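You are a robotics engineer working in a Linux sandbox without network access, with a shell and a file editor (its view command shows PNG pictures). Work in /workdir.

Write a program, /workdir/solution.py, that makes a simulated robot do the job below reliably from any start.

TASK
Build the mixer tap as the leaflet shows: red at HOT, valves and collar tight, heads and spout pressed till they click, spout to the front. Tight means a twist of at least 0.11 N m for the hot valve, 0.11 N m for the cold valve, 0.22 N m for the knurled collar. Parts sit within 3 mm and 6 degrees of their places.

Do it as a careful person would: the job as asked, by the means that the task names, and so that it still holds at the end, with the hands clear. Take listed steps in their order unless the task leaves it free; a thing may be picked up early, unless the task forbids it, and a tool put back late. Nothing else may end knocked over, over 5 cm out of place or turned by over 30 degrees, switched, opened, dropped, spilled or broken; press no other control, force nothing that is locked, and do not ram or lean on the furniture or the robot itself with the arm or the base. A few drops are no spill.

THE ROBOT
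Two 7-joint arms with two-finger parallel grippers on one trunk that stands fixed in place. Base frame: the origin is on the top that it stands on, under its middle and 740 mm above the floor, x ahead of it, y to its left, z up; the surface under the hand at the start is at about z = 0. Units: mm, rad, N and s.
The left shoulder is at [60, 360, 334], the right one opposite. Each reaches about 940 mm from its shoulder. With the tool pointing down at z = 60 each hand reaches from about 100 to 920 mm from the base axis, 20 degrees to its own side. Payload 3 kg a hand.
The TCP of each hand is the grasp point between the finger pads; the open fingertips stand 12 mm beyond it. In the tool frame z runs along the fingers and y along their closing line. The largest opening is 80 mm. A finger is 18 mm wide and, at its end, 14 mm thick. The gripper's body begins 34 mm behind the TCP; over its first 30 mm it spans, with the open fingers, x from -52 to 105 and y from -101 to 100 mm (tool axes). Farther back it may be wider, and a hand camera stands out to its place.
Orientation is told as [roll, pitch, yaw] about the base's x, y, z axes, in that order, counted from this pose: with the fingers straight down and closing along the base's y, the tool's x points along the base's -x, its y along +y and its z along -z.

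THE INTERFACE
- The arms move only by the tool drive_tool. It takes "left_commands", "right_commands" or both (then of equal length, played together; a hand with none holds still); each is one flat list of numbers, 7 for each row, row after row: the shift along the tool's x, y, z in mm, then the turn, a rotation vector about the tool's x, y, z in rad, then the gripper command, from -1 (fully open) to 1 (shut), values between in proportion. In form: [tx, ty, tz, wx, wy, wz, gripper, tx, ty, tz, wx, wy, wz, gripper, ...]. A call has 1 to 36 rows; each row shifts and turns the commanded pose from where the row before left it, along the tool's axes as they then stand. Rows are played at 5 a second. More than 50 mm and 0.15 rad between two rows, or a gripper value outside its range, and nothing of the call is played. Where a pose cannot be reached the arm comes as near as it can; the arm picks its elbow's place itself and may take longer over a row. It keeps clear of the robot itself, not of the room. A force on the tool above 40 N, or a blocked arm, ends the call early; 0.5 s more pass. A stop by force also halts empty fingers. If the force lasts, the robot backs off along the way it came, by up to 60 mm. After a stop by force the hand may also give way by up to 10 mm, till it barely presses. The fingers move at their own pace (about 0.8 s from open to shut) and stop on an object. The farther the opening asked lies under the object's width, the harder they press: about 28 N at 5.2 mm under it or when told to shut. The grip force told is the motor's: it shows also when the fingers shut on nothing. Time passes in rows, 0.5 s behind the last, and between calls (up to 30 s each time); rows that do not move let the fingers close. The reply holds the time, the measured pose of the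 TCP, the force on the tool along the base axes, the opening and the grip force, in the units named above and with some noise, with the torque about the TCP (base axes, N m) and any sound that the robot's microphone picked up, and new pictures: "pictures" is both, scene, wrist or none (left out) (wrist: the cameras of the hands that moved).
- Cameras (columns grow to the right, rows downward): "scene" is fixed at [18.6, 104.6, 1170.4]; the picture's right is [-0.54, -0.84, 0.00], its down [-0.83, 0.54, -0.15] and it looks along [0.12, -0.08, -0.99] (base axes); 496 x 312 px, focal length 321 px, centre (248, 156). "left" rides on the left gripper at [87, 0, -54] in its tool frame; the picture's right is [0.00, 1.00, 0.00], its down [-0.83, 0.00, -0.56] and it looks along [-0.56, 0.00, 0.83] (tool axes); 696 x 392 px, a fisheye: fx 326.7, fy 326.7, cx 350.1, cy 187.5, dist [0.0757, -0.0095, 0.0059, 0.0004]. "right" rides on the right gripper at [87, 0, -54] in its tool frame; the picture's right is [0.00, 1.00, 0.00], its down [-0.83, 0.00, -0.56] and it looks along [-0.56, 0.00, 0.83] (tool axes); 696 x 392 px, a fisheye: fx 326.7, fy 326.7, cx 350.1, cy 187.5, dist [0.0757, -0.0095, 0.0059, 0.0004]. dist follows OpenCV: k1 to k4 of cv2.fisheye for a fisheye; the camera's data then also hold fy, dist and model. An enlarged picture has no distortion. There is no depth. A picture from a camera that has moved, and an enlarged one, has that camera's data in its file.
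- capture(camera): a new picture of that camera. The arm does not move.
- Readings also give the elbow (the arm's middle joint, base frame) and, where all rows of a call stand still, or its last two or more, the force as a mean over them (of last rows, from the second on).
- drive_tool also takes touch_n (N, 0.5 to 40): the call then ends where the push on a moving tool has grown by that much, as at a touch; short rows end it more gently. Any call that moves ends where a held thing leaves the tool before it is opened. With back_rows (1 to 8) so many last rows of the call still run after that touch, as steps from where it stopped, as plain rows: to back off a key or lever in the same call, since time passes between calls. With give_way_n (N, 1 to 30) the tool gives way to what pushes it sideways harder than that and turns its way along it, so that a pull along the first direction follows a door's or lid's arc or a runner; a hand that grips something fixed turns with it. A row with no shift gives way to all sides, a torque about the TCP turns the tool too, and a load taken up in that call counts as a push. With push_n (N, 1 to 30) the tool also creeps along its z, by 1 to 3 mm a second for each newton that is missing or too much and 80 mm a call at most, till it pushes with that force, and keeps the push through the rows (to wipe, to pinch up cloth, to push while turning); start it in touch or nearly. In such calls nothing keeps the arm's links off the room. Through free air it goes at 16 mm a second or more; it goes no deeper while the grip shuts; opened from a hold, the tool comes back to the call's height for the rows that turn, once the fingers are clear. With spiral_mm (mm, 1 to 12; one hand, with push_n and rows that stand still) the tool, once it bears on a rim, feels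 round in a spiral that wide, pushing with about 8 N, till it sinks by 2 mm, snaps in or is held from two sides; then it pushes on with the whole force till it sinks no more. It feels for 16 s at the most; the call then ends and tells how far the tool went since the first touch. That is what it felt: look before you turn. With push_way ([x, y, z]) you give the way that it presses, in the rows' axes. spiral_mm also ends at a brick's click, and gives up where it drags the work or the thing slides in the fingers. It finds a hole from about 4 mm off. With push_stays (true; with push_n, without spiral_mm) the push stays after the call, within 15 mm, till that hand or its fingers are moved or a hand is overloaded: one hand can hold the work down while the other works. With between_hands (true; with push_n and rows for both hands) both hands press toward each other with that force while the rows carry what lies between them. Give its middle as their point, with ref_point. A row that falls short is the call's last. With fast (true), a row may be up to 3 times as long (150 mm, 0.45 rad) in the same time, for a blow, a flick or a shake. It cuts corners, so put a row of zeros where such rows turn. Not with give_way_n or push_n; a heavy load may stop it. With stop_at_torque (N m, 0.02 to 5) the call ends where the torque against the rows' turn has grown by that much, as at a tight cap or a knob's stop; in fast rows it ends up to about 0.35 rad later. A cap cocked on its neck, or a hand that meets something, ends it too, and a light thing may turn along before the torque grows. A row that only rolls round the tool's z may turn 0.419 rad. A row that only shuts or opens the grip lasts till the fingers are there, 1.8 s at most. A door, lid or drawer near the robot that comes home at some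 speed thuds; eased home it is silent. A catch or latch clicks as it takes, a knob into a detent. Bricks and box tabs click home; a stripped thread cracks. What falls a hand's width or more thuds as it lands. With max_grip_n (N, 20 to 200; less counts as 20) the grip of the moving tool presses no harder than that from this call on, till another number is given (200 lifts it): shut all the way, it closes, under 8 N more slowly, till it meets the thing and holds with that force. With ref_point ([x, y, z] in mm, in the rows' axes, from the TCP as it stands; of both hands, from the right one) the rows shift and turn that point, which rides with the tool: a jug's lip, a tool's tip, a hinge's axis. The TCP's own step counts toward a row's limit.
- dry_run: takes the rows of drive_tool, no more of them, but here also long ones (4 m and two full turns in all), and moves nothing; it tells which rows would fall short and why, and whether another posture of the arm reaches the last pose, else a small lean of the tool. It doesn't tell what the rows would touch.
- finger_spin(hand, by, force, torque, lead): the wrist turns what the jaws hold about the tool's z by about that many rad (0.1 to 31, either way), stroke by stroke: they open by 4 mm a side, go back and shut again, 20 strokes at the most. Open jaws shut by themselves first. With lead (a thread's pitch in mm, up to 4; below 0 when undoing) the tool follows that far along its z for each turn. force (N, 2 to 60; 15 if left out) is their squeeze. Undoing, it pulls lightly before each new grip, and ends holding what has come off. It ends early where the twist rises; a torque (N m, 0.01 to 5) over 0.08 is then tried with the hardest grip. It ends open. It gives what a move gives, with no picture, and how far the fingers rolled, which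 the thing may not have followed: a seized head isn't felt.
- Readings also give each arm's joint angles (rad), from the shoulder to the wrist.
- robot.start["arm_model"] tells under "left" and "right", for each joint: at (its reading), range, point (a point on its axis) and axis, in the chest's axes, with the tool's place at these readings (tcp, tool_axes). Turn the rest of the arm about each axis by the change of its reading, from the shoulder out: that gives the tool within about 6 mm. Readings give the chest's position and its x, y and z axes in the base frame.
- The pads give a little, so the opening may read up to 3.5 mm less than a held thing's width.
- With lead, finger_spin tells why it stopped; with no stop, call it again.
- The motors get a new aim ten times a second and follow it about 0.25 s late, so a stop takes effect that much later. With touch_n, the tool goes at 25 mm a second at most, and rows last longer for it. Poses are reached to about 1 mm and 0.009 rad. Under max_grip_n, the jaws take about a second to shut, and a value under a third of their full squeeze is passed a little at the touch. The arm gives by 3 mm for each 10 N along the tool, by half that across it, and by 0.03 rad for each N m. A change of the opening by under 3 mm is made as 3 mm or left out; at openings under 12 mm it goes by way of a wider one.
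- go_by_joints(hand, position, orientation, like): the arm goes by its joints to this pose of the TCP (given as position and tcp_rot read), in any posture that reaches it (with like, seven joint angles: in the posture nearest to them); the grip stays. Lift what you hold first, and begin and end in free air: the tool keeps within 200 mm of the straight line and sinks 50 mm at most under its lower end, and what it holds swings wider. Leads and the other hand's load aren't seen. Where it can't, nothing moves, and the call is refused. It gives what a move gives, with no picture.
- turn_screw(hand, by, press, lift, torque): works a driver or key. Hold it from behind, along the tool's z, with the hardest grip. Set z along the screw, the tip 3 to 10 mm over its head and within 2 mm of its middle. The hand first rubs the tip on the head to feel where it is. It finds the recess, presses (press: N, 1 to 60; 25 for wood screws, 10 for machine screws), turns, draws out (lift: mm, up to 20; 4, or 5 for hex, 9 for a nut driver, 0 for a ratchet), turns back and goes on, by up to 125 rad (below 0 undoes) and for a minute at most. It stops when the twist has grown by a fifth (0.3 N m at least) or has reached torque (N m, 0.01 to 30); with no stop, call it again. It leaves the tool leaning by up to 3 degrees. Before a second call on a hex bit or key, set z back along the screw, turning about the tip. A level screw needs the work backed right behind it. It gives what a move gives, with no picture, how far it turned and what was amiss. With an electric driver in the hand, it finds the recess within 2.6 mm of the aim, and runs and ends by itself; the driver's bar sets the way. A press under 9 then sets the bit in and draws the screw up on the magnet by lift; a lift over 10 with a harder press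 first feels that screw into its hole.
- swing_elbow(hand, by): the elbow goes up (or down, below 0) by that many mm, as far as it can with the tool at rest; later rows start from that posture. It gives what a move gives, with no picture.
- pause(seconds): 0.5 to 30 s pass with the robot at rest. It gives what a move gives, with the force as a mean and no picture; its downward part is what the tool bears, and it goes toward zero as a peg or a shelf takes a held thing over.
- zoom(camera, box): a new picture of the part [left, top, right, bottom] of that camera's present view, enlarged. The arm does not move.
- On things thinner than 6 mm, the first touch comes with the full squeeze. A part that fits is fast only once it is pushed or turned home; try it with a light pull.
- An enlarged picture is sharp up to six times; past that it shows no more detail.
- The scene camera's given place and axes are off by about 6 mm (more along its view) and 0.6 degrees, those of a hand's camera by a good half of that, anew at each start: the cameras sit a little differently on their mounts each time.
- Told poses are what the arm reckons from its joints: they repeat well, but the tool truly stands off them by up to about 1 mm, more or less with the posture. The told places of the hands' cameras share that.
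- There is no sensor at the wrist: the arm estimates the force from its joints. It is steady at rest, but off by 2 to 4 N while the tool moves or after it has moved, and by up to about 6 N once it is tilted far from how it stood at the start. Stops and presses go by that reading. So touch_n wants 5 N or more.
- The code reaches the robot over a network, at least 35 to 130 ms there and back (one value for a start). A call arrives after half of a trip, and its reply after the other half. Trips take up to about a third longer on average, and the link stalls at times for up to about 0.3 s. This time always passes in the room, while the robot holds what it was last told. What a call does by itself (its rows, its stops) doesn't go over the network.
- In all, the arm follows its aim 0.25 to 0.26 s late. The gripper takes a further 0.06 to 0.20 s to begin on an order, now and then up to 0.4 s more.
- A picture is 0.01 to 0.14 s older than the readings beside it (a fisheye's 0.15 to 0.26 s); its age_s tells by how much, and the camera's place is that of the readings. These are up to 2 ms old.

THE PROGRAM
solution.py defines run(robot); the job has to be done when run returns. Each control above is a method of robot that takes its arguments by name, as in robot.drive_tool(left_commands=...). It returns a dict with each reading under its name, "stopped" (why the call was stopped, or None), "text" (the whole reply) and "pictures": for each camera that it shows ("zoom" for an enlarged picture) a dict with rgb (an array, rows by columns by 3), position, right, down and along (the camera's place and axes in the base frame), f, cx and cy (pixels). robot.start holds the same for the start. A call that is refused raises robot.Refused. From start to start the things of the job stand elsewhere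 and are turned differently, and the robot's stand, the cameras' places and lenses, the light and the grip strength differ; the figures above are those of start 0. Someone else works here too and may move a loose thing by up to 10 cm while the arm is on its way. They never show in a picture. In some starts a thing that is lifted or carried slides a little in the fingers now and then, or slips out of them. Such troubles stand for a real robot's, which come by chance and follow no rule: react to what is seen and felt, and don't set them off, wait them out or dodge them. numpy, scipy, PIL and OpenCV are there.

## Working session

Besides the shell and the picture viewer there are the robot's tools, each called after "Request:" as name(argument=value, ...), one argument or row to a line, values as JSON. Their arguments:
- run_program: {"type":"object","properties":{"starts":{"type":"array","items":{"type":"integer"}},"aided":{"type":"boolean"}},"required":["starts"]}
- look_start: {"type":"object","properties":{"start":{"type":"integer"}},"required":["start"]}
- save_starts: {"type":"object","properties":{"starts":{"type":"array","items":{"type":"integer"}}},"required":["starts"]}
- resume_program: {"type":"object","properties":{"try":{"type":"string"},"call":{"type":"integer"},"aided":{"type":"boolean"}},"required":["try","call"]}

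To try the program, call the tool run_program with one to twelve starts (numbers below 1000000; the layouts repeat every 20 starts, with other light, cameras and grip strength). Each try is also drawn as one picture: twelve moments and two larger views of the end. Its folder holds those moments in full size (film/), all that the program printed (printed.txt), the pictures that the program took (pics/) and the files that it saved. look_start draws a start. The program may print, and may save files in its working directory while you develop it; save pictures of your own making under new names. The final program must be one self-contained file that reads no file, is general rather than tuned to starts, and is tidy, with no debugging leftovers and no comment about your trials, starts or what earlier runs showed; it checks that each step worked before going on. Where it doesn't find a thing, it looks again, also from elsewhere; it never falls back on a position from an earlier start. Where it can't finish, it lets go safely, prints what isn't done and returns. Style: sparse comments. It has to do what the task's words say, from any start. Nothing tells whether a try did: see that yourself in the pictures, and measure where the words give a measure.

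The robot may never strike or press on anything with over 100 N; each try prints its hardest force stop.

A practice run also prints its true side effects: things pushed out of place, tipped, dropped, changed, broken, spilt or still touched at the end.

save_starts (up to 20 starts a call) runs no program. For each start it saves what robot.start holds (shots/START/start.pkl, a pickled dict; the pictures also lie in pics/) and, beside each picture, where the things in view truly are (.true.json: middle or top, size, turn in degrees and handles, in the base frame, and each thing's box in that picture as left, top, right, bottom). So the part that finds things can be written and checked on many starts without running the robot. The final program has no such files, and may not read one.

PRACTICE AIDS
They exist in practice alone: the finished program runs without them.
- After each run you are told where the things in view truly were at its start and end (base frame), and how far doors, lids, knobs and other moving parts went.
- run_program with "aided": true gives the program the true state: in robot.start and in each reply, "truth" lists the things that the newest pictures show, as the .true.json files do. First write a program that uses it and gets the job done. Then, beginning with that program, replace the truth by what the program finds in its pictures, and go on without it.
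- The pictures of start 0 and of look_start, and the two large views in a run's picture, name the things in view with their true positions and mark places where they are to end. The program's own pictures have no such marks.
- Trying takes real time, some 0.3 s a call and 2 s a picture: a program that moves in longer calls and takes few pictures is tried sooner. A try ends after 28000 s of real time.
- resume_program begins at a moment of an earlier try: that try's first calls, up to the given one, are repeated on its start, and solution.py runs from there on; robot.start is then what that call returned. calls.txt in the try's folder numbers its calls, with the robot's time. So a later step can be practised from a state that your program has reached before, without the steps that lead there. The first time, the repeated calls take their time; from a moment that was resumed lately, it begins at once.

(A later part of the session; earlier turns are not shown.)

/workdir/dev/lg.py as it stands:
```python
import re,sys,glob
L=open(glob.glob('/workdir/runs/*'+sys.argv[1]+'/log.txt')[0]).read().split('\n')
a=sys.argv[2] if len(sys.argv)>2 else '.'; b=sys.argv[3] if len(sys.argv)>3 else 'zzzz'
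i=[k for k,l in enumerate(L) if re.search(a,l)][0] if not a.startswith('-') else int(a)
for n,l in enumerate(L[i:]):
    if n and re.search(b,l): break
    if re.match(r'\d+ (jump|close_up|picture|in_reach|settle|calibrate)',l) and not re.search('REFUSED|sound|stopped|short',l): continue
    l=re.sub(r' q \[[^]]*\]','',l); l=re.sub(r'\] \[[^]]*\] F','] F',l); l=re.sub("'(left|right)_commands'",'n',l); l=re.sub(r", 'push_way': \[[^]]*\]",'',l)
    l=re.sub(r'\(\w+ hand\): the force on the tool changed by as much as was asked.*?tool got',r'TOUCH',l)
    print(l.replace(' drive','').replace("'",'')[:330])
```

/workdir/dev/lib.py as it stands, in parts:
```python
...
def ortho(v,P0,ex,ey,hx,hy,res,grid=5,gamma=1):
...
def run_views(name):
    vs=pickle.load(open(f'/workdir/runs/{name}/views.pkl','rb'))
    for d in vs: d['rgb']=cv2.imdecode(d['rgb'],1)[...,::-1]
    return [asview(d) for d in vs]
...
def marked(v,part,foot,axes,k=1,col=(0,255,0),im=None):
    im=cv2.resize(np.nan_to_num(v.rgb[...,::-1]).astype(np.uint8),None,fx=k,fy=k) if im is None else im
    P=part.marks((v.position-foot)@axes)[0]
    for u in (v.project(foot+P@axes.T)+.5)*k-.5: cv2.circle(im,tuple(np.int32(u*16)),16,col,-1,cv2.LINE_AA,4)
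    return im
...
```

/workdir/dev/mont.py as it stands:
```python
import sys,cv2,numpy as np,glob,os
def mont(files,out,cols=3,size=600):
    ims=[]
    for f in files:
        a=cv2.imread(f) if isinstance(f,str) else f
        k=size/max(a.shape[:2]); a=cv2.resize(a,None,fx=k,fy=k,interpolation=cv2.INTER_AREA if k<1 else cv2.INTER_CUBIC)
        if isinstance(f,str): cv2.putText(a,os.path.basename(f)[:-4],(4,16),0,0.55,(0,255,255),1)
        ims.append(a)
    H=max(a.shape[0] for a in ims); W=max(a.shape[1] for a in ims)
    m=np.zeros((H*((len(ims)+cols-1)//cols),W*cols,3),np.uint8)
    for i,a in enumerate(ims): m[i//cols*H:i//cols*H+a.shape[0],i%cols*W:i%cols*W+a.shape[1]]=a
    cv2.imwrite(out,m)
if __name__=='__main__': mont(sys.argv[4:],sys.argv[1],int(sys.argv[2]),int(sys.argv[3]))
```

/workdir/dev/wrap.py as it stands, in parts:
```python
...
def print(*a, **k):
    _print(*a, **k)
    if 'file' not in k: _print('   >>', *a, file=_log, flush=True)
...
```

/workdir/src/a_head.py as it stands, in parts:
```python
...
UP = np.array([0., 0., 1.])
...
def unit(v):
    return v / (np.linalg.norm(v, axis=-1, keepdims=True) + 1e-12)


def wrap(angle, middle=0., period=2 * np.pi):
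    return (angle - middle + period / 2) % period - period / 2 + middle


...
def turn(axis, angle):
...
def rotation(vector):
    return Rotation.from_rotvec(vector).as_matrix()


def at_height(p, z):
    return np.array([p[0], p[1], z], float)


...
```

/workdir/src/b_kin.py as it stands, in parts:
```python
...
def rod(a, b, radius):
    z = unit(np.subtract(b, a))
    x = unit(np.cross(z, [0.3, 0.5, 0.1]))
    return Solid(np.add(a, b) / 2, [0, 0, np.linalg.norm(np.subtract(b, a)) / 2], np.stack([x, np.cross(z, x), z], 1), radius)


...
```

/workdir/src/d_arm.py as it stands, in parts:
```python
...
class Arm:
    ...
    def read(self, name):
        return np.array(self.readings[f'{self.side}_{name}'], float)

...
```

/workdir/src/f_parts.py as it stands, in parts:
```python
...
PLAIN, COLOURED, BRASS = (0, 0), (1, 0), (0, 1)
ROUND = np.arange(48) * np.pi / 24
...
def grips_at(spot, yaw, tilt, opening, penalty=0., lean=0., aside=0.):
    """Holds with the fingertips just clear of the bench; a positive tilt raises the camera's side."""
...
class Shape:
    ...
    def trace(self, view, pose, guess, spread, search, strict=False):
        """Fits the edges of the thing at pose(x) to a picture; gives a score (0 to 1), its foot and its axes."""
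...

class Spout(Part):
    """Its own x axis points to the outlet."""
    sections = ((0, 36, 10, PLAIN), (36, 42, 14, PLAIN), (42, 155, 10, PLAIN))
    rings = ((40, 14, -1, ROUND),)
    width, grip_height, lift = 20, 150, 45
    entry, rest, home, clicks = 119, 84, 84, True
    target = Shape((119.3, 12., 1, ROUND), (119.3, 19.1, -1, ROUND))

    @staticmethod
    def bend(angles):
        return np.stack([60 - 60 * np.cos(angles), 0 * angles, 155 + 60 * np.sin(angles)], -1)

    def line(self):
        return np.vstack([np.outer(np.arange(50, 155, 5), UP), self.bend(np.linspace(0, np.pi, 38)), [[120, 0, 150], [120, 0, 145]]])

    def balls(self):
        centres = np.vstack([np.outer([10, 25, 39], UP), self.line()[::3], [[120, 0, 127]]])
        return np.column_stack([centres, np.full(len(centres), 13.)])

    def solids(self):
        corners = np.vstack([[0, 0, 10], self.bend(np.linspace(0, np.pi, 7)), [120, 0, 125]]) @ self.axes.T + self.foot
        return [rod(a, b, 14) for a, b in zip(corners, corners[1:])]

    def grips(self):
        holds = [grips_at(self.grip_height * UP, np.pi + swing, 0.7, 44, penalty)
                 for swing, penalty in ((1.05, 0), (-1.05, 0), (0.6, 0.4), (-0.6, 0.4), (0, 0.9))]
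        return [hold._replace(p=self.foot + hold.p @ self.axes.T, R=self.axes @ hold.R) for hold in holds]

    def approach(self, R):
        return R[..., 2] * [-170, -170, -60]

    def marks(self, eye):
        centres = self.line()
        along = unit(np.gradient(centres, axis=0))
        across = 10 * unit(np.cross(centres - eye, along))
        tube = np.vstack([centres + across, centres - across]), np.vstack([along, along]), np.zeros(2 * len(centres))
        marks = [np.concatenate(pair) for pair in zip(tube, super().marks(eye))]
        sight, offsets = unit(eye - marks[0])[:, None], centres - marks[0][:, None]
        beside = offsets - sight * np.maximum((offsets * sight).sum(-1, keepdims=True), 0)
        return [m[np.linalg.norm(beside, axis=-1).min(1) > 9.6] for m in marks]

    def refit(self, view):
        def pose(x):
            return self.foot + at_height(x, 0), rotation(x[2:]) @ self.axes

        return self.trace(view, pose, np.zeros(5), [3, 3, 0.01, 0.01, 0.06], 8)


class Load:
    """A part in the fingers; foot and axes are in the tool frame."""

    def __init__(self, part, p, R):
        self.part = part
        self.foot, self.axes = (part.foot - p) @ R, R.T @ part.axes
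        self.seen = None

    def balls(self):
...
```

View /workdir/tmp/a.png

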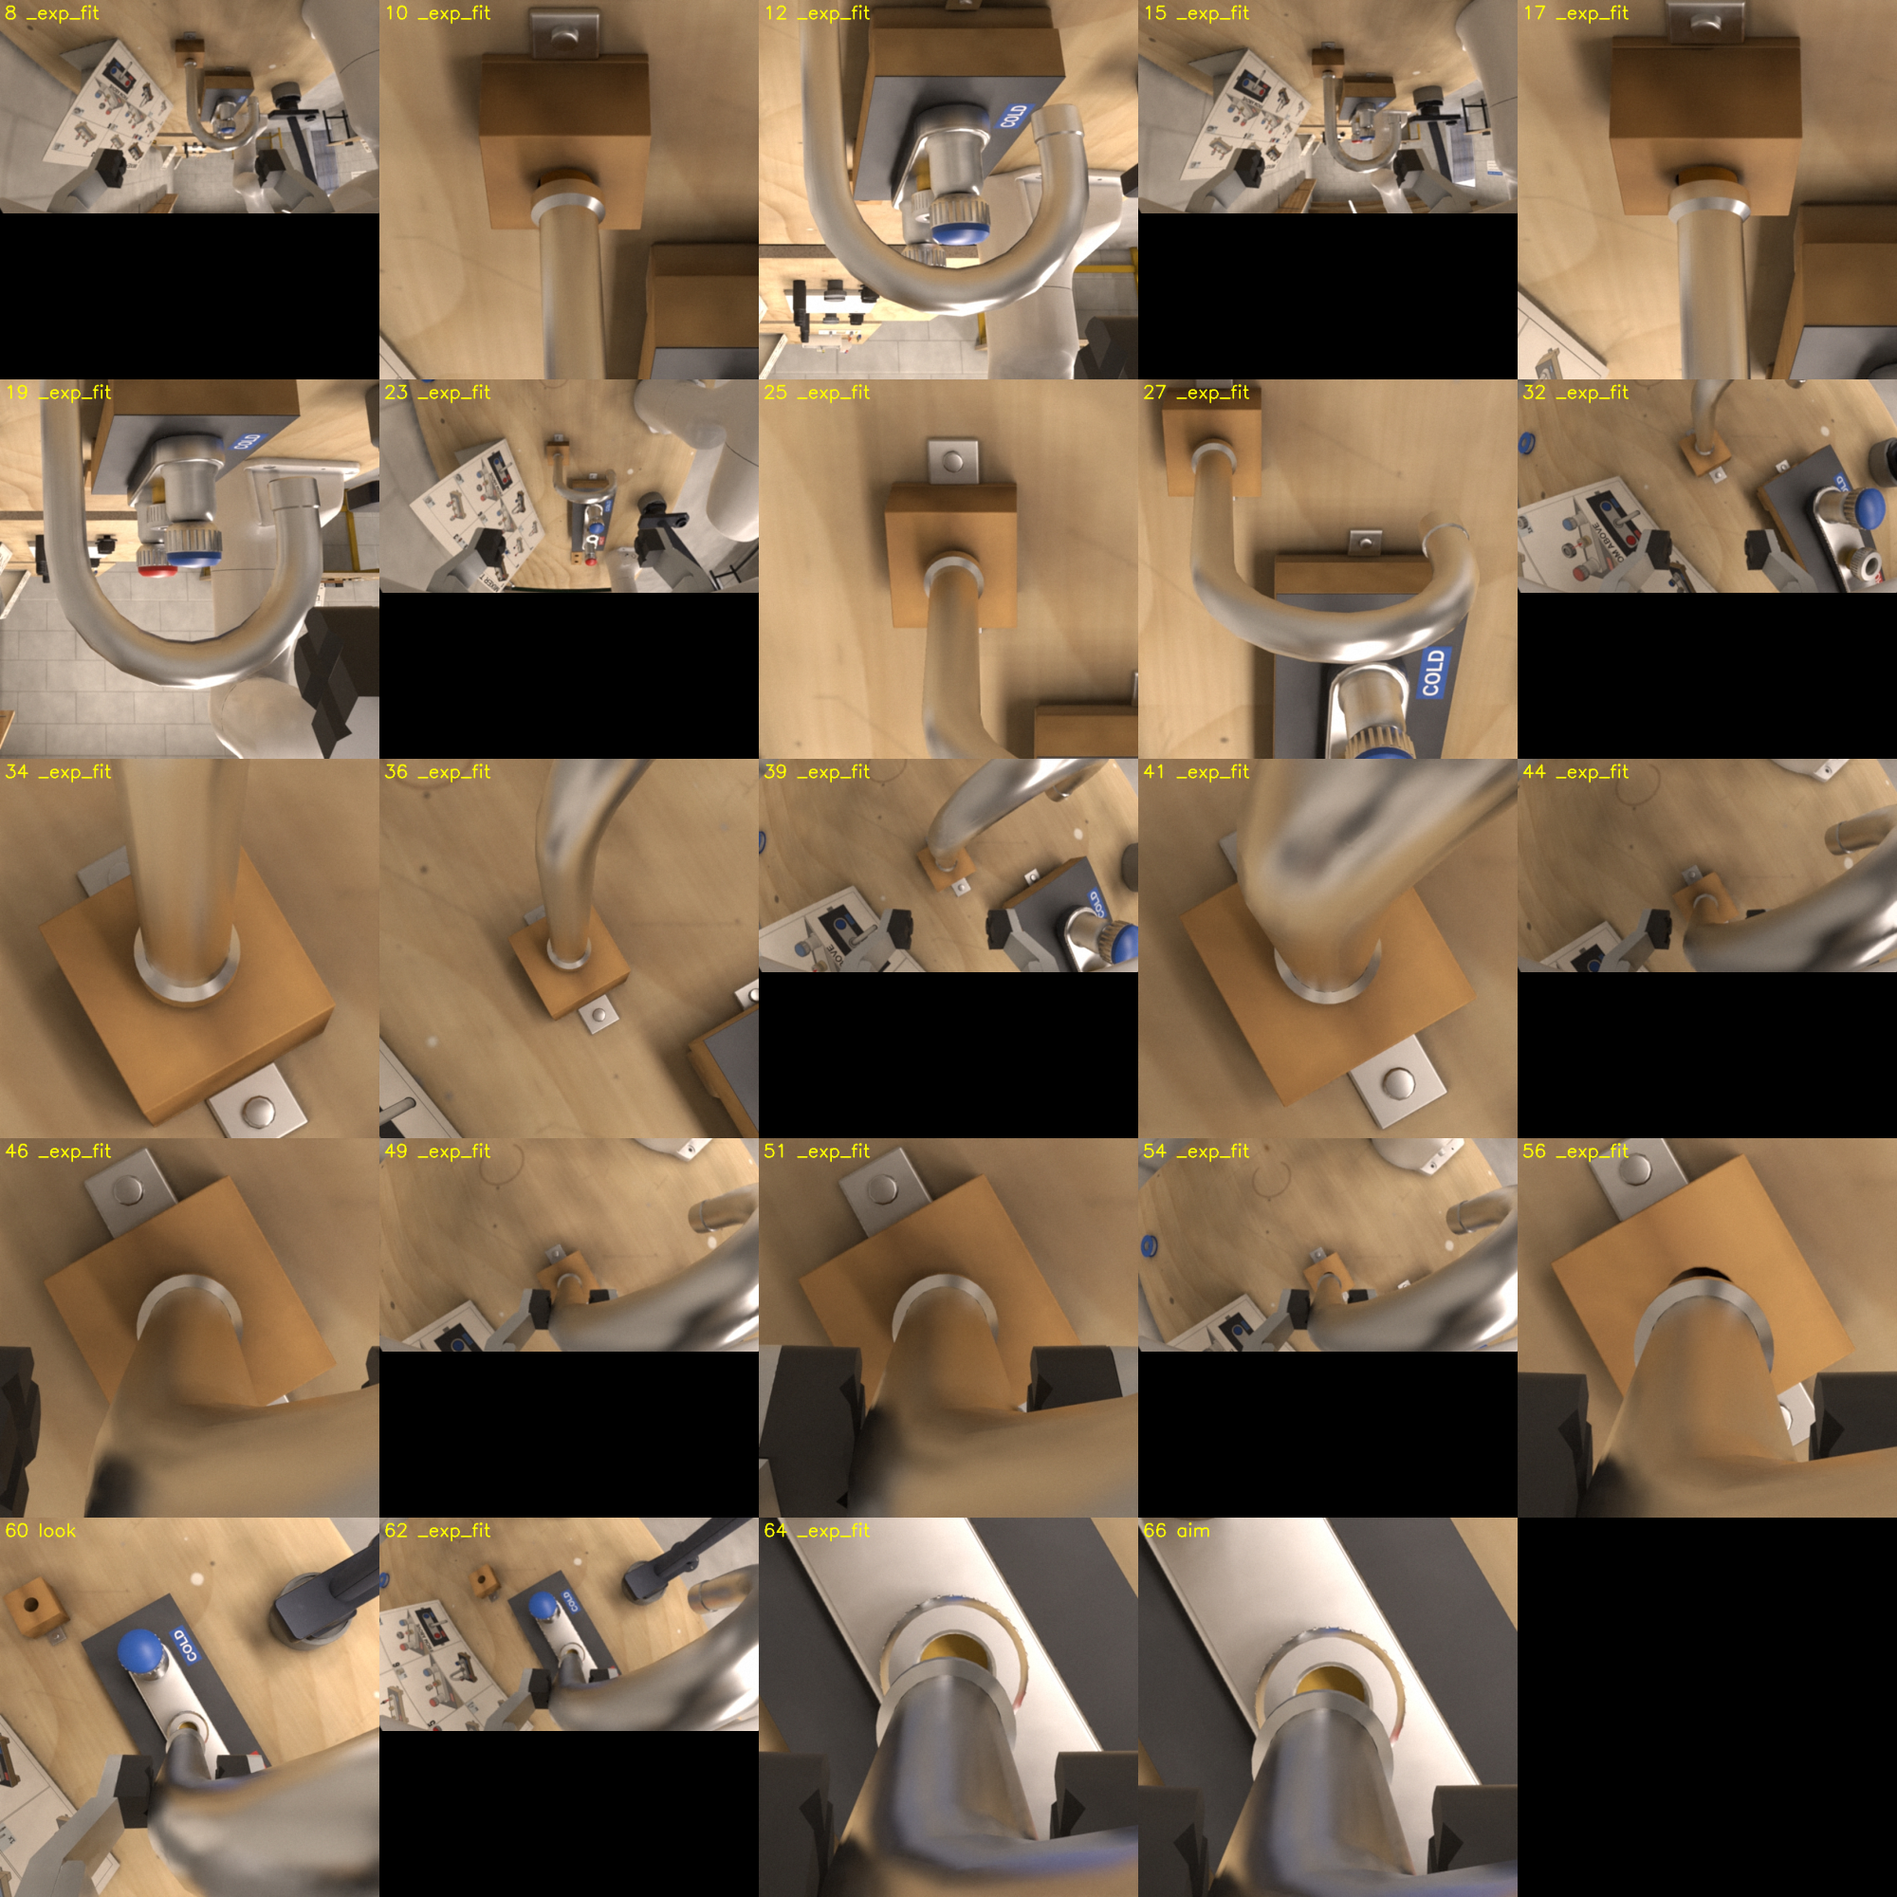

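```bash
cd /workdir/dev && cat > x2.py <<'EOF'
from lib import *
V={v.call:v for v in run_views('023_start17')}
ims=[ortho(V[c],[268,-200,160],[1,0,0],[0,0,1],85,85,0.2,10) for c in (12,19)]+[ortho(V[c],[328,-200,50],[1,0,0],[0,0,1],30,30,0.07,5) for c in (10,17)]
mont(ims,'/workdir/tmp/a.png',2,850)
for c in (10,17,25,34,41,46,51): print(c,V[c].position)
for c in (12,46,51,56,64):
    print([x for x in (V[c].truth['things'] if isinstance(V[c].truth,dict) else V[c].truth) if 'swan' in x['name']])
EOF
python x2.py
```

```text
10 [ 327.56 -519.52  256.96]
17 [ 327.86 -518.56  186.35]
25 [ 300.49 -414.32  473.44]
34 [ 354.87 -130.79  294.05]
41 [ 329.33 -178.39  270.33]
46 [ 304.43 -225.79  248.03]
51 [ 305.3  -225.02  248.  ]
[{'name': 'swan neck spout', 'centre': [267.0, -200.0, 115.0], 'size': [28.0, 146.0, 225.0], 'yaw': -90.0, 'tilt': 2, 'foot_top_z': [-1.0, 230.0]}]
[{'name': 'swan neck spout', 'centre': [267.0, -200.0, 115.0], 'size': [28.0, 146.0, 225.0], 'yaw': -90.0, 'tilt': 2, 'foot_top_z': [-1.0, 230.0]}]
[{'name': 'swan neck spout', 'centre': [267.0, -200.0, 115.0], 'size': [28.0, 146.0, 225.0], 'yaw': -89.0, 'tilt': 2, 'foot_top_z': [-1.0, 230.0]}]
[{'name': 'swan neck spout', 'centre': [266.0, -199.0, 173.0], 'size': [28.0, 146.0, 225.0], 'yaw': -89.0, 'tilt': 2, 'foot_top_z': [58.0, 288.0]}]
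[{'name': 'swan neck spout', 'centre': [168.0, 51.0, 279.0], 'size': [28.0, 146.0, 225.0], 'yaw': -90.0, 'tilt': 0, 'foot_top_z': [166.0, 392.0]}]
```

View /workdir/tmp/a.png

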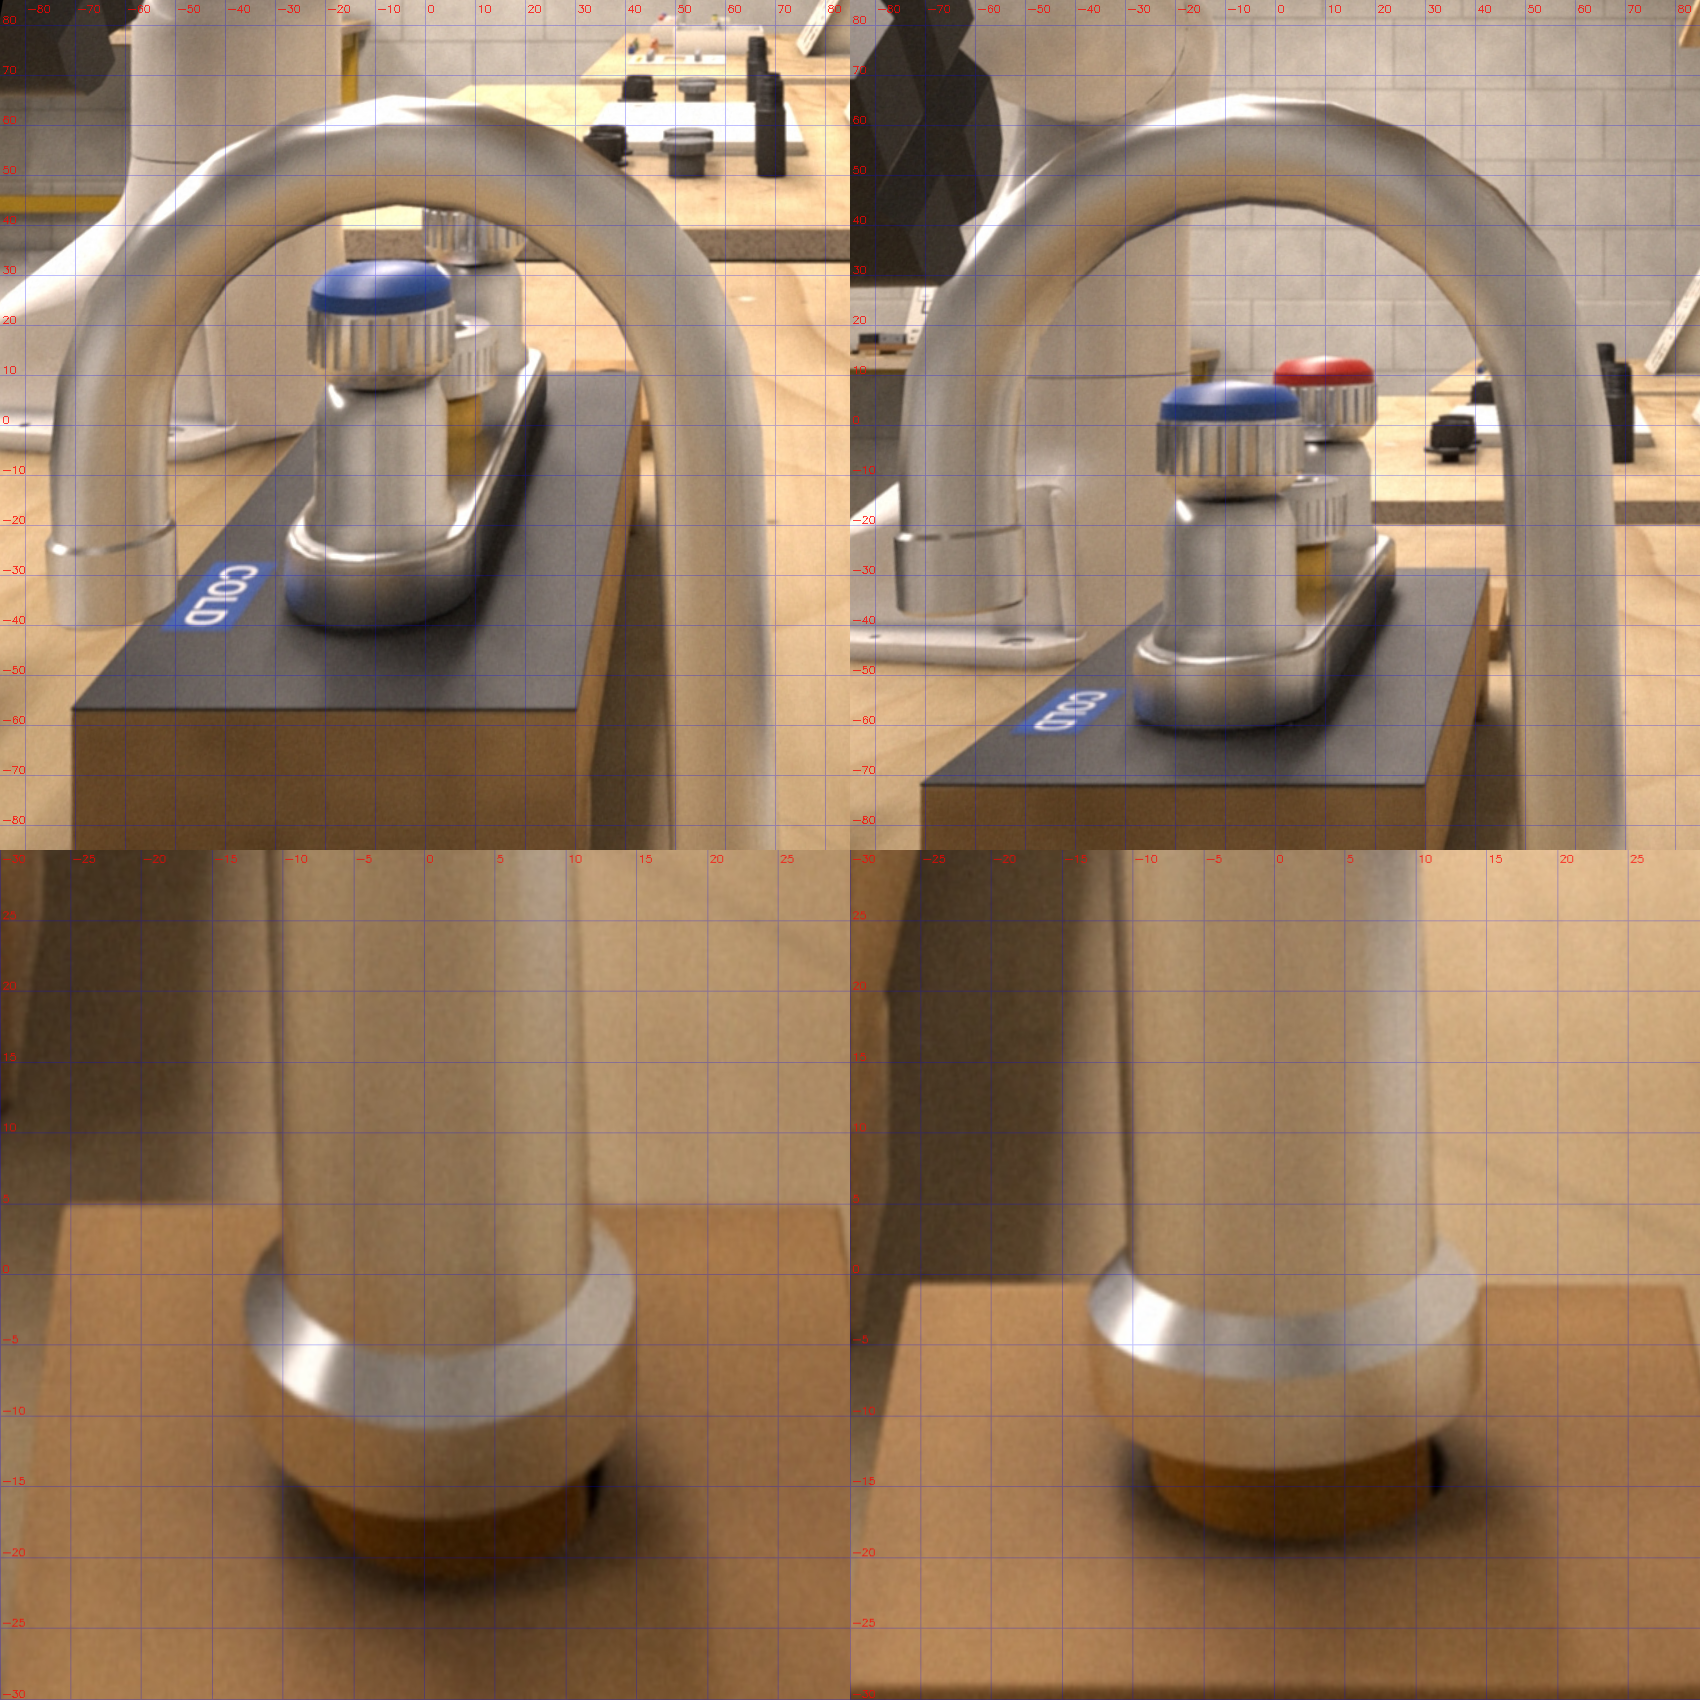

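```bash
cd /workdir && python - <<'EOF'
s=open('src/f_parts.py').read()
a=s.index('class Spout(Part):'); b=s.index('class Load:')
s=s[:a]+'''class Spout(Part):
    """Its own x axis points to the outlet."""
    sections = ((0, 39, 10, PLAIN), (39, 48, 14, PLAIN), (48, 154, 11, PLAIN))
    rings = ((45.4, 13.8, -1, ROUND), (48.3, 10.9, 1, ROUND))
    width, grip_height, lift = 22, 146, 45
    entry, rest, home, clicks = 119, 81, 81, True

    @staticmethod
    def bend(angles):
        return np.stack([60 - 60 * np.cos(angles), 0 * angles, 154 + 60 * np.sin(angles)], -1)

    def line(self):
        return np.vstack([np.outer(np.arange(54, 154, 5), UP), self.bend(np.linspace(0, np.pi, 38)), [[120, 0, 149], [120, 0, 144]]])

    def balls(self):
        centres = np.vstack([np.outer([10, 25, 42], UP), self.line()[::3], [[120, 0, 132]]])
        return np.column_stack([centres, np.full(len(centres), 13.)])

    def solids(self):
        corners = np.vstack([[0, 0, 10], self.bend(np.linspace(0, np.pi, 7)), [120, 0, 130]]) @ self.axes.T + self.foot
        return [rod(a, b, 14) for a, b in zip(corners, corners[1:])]

    def grips(self):
        holds = [grips_at(self.grip_height * UP, np.pi + swing, 0.7, 44, penalty)
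                 for swing, penalty in ((1.05, 0), (-1.05, 0), (0.6, 0.4), (-0.6, 0.4), (0, 0.9))]
        return [hold._replace(p=self.foot + hold.p @ self.axes.T, R=self.axes @ hold.R) for hold in holds]

    def approach(self, R):
        return R[..., 2] * [-170, -170, -60]

    def marks(self, eye):
        centres = self.line()
        along, sight = unit(np.gradient(centres, axis=0)), eye - centres
        across = np.cross(along, sight)
        near = np.minimum(10.8 / np.linalg.norm(across, axis=1, keepdims=True), 1)
        toward, aside = 10.8 * near * unit(np.cross(across, along)), 10.8 * np.sqrt(1 - near ** 2) * unit(across)
        tube = np.vstack([centres + toward + aside, centres + toward - aside]), np.vstack([along, along]), np.zeros(2 * len(centres))
        marks = [np.concatenate(pair) for pair in zip(tube, super().marks(eye))]
        sight, offsets = unit(eye - marks[0])[:, None], centres - marks[0][:, None]
        beside = offsets - sight * np.maximum((offsets * sight).sum(-1, keepdims=True), 0)
        return [m[np.linalg.norm(beside, axis=-1).min(1) > 10.6] for m in marks]

    def refit(self, view):
        def pose(x):
            return self.foot + at_height(x, 0), rotation(x[2:]) @ self.axes

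        return self.trace(view, pose, np.zeros(5), [3, 3, 0.005, 0.005, 0.06], 8)


'''+s[b:]
open('src/f_parts.py','w').write(s)
EOF
cd dev && cat > x2.py <<'EOF'
from lib import *
V={v.call:v for v in run_views('023_start17')}
rng=np.random.default_rng(0); ims=[]
for c in (12,19,27,36,32,39,44,34,41,46):
    v=V[c]; out=[]
    for k in range(6):
        s=Spout('s',0); s.foot=np.array([330.7,-200,3])+rng.normal(0,2,3)*[1,1,0]*(k>0); s.axes=turn(2,np.pi+rng.normal(0,.05)*(k>0))@turn(1,.04)
        sc,f,a=s.refit(v); out.append([sc,*(f+146*a[:,2])[:2],np.degrees(wrap(np.arctan2(a[1,0],a[0,0])-np.pi))])
        if k==0: ims.append(marked(v,s,f,a))
    print(c,np.round(out,1).tolist())
mont(ims,'/workdir/tmp/a.png',4,480)
EOF
python x2.py
```

```text
12 [[nan, 325.0, -202.1, -1.0], [nan, 325.0, -201.5, -0.7], [nan, 325.0, -202.1, -0.9], [nan, 324.9, -201.7, -0.8], [nan, 325.0, -201.7, -0.7], [nan, 325.0, -202.0, -0.9]]
19 [[nan, 324.6, -203.3, -1.6], [nan, 324.6, -202.9, -1.5], [nan, 324.6, -203.4, -1.7], [nan, 324.6, -201.2, 3.5], [nan, 324.6, -203.7, -1.9], [nan, 324.6, -200.5, 3.8]]
27 [[0.8, 324.8, -200.1, -0.1], [0.8, 324.8, -200.2, -0.1], [0.8, 324.7, -200.1, -0.1], [0.8, 324.7, -200.1, -0.1], [0.6, 324.6, -199.7, 3.9], [0.7, 324.6, -199.8, 0.6]]
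36 [[0.9, 325.0, -199.7, 1.7], [0.9, 325.2, -199.4, 5.1], [0.9, 325.0, -199.9, 0.6], [0.8, 325.1, -199.6, 2.4], [0.9, 325.2, -199.4, 3.4], [0.9, 325.1, -199.6, 3.7]]
32 [[0.9, 325.0, -200.2, -0.2], [0.8, 325.2, -200.1, 0.9], [0.8, 325.0, -200.3, -1.8], [0.8, 325.0, -200.2, -0.1], [0.9, 324.9, -200.4, -0.9], [0.9, 325.2, -199.9, 1.6]]
39 [[0.7, 324.9, -199.8, -0.1], [0.6, 325.0, -199.7, 0.7], [0.6, 324.9, -199.5, 2.9], [0.5, 325.0, -199.3, 2.5], [0.6, 325.1, -199.5, 2.8], [0.7, 324.9, -199.8, -0.1]]
44 [[0.8, 324.6, -199.7, -0.0], [0.8, 324.5, -199.7, 0.0], [0.7, 324.4, -199.9, -3.9], [0.7, 324.6, -199.4, -6.4], [0.8, 324.6, -199.7, -0.0], [0.7, 324.9, -199.2, -3.8]]
34 [[0.8, 325.6, -198.5, -0.4], [0.8, 325.6, -198.7, -1.3], [0.8, 325.2, -199.1, 0.2], [0.8, 325.5, -198.7, -1.2], [0.8, 325.1, -199.4, 3.8], [0.8, 325.6, -198.5, -4.4]]
41 [[0.9, 324.9, -199.4, 0.3], [0.8, 324.9, -199.1, 7.8], [0.7, 324.9, -199.9, 4.3], [0.7, 324.9, -199.5, -2.1], [0.9, 324.9, -199.2, 7.7], [0.8, 324.9, -199.2, 2.8]]
46 [[0.9, 324.6, -200.2, -2.8], [0.8, 324.2, -201.7, 1.6], [0.7, 324.9, -198.7, 2.1], [0.9, 324.7, -200.1, -2.1], [0.7, 325.1, -198.1, -4.2], [0.8, 323.6, -201.0, -7.2]]
numpy/_core/fromnumeric.py:3860: RuntimeWarning: Mean of empty slice.
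  return _methods._mean(a, axis=axis, dtype=dtype,
numpy/_core/_methods.py:144: RuntimeWarning: invalid value encountered in divide
  ret = ret.dtype.type(ret / rcount)
```

View /workdir/tmp/a.png

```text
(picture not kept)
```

```bash
cd /workdir; python dev/lg.py 021_start17 | grep -B7 -A3 'strokes' | cut -c1-330; python dev/lg.py 021_start2 | grep -B4 -A1 'strokes' | cut -c1-200
```

```text
207 set_opening<tighten r  287.0 [224.9, 140.2, 117.7] F [-2.1, 2.0, 1.1] Tz 0.04 w 20.7
208 tighten r {n: 10, stop_at_torque: 0.4} 289.6 [225.3, 140.0, 117.7] F [-0.4, -0.7, 1.6] Tz 0.08 w 20.7
209 set_opening<tighten r  290.8 [225.2, 140.4, 118.3] F [-0.5, 0.2, 0.8] Tz 0.02 w 33.8
210 line<reach<tighten r  293.2 [225.2, 140.5, 118.3] F [-1.0, -0.6, 1.0] Tz -0.11 w 33.8
211 set_opening<tighten r  294.6 [225.2, 140.5, 118.3] F [-1.0, -0.8, 1.1] Tz -0.08 w 20.7
212 tighten r {n: 10, stop_at_torque: 0.4} 296.1 [225.3, 140.4, 118.3] F [-0.4, -1.5, 1.0] Tz -0.01 w 21.1 stopped in row 5 (right hand): the torque grew by the amount asked; the commanded pose is now the measured one
213 set_opening<tighten r  297.5 [225.3, 140.4, 118.2] F [-0.2, -1.5, 1.1] Tz -0.03 w 33.8
   # strokes 18
214 line<reach<tighten r  298.5 [225.1, 140.5, 118.1] F [-1.7, -0.2, 0.0] Tz -0.14 w 33.8
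215 line<withdraw<tighten r  300.9 [224.6, 140.1, 187.9] F [0.3, -1.3, 0.2] Tz -0.09 w 33.8
216 set_opening<feel_height<tighten r  302.4 [224.8, 140.0, 187.9] F [0.4, -1.2, 0.2] Tz -0.1 w 0.0
--
357 set_opening<tighten l  546.1 [224.3, -39.7, 118.2] F [0.8, 0.3, 0.4] Tz -0.04 w 20.7
358 tighten l {n: 10, stop_at_torque: 0.4} 548.7 [224.3, -39.5, 117.9] F [2.7, 0.4, -1.3] Tz -0.09 w 20.7
359 set_opening<tighten l  549.9 [224.3, -39.5, 117.8] F [2.2, 0.9, -1.3] Tz -0.09 w 33.8
360 line<reach<tighten l  552.3 [225.5, -40.8, 118.3] F [0.7, 0.8, 0.5] Tz 0.02 w 33.8
361 set_opening<tighten l  553.7 [224.9, -40.0, 117.9] F [-2.5, 2.9, 0.6] Tz 0.06 w 20.7
362 tighten l {n: 10, stop_at_torque: 0.4} 556.5 [225.6, -40.7, 117.3] F [0.1, 0.4, -0.7] Tz 0.15 w 20.9 stopped in row 10 (left hand): the torque grew by the amount asked; the commanded pose is now the measured one
363 set_opening<tighten l  557.8 [224.8, -40.0, 117.4] F [1.3, 1.5, -0.6] Tz 0.08 w 33.8
   # strokes 7
364 line<reach<tighten l  559.2 [225.0, -39.9, 117.2] F [-0.1, 1.0, -0.6] Tz -0.07 w 33.8
365 line<withdraw<tighten l  561.6 [225.1, -39.9, 185.7] F [0.5, 1.8, -3.0] Tz -0.03 w 33.8
366 set_opening<feel_height<tighten l  563.0 [225.1, -40.0, 185.7] F [0.5, 1.9, -3.1] Tz -0.02 w 0.0
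--
673 set_opening<tighten r  1107.1 [224.7, 50.1, 120.8] F [-1.3, 0.4, 1.5] Tz -0.02 w 41.0
674 tighten r {n: 10, stop_at_torque: 0.5} 1109.7 [224.9, 50.0, 120.2] F [-0.1, 0.1, 1.3] Tz 0.26 w 41.0
675 set_opening<tighten r  1110.9 [224.8, 50.0, 121.4] F [-0.8, 0.3, 0.0] Tz -0.21 w 52.9
676 line<reach<tighten r  1113.3 [224.9, 50.0, 120.4] F [1.4, 0.6, 0.1] Tz -0.17 w 52.9
677 set_opening<tighten r  1115.0 [225.1, 49.9, 120.3] F [1.5, 1.4, 0.6] Tz -0.21 w 42.3
678 tighten r {n: 10, stop_at_torque: 0.5} 1116.1 [225.1, 49.8, 120.3] F [-1.1, 0.0, 1.4] Tz -0.42 w 42.7 stopped in row 3 (right hand): the torque grew by the amount asked; the commanded pose is now the measured one
679 set_opening<tighten r  1117.3 [225.1, 49.8, 120.2] F [-1.9, -0.7, 1.4] Tz -0.13 w 52.5
   # strokes 18
680 line<reach<tighten r  1118.8 [225.0, 49.9, 120.2] F [-0.9, 0.5, 1.5] Tz -0.07 w 52.5
681 line<withdraw<tighten r  1121.2 [224.8, 50.0, 191.1] F [-1.5, 0.1, 0.2] Tz -0.15 w 52.5
682 set_opening<feel_height<tighten r  1122.6 [224.9, 50.0, 191.0] F [-1.5, 0.1, 0.4] Tz -0.14 w 0.0
239 line<reach<tighten l  303.6 [275.3, -90.0, 118.4] F [0.7, -0.5, -0.2] Tz -0.01 w 33.7
240 set_opening<tighten l  304.7 [274.9, -89.1, 118.0] F [-0.7, 2.4, 0.3] Tz -0.02 w 20.7
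241 tighten l {n: 10, stop_at_torque: 0.4} 305.9 [275.0, -89.2, 118.0] F [1.7, -0.4, 1.0] Tz 0.06 w 20.8 stopped in row 3 (left hand): the torque grew by the amount asked; the commanded pose is now th
242 set_opening<tighten l  307.1 [275.0, -89.2, 117.9] F [1.5, -0.7, 1.1] Tz 0.04 w 33.8
   # strokes 18
243 line<reach<tighten l  308.2 [274.8, -89.4, 118.0] F [1.0, 0.1, 0.4] Tz 0.08 w 33.8
--
393 line<reach<tighten r  554.9 [275.1, 90.1, 117.5] F [-2.0, -1.5, -1.0] Tz -0.04 w 34.1
394 set_opening<tighten r  556.2 [275.2, 90.0, 117.5] F [-2.5, -1.9, -1.4] Tz -0.13 w 22.0
395 tighten r {n: 10, stop_at_torque: 0.4} 557.8 [275.2, 90.0, 117.4] F [-1.1, 0.4, -1.5] Tz -0.03 w 20.8 stopped in row 5 (right hand): the torque grew by the amount asked; the commanded pose is now 
396 set_opening<tighten r  559.0 [275.1, 90.0, 117.3] F [-1.4, 0.2, -1.4] Tz 0.0 w 33.8
   # strokes 18
397 line<reach<tighten r  559.7 [275.2, 90.0, 117.2] F [-1.4, -0.7, -0.7] Tz -0.07 w 33.8
```

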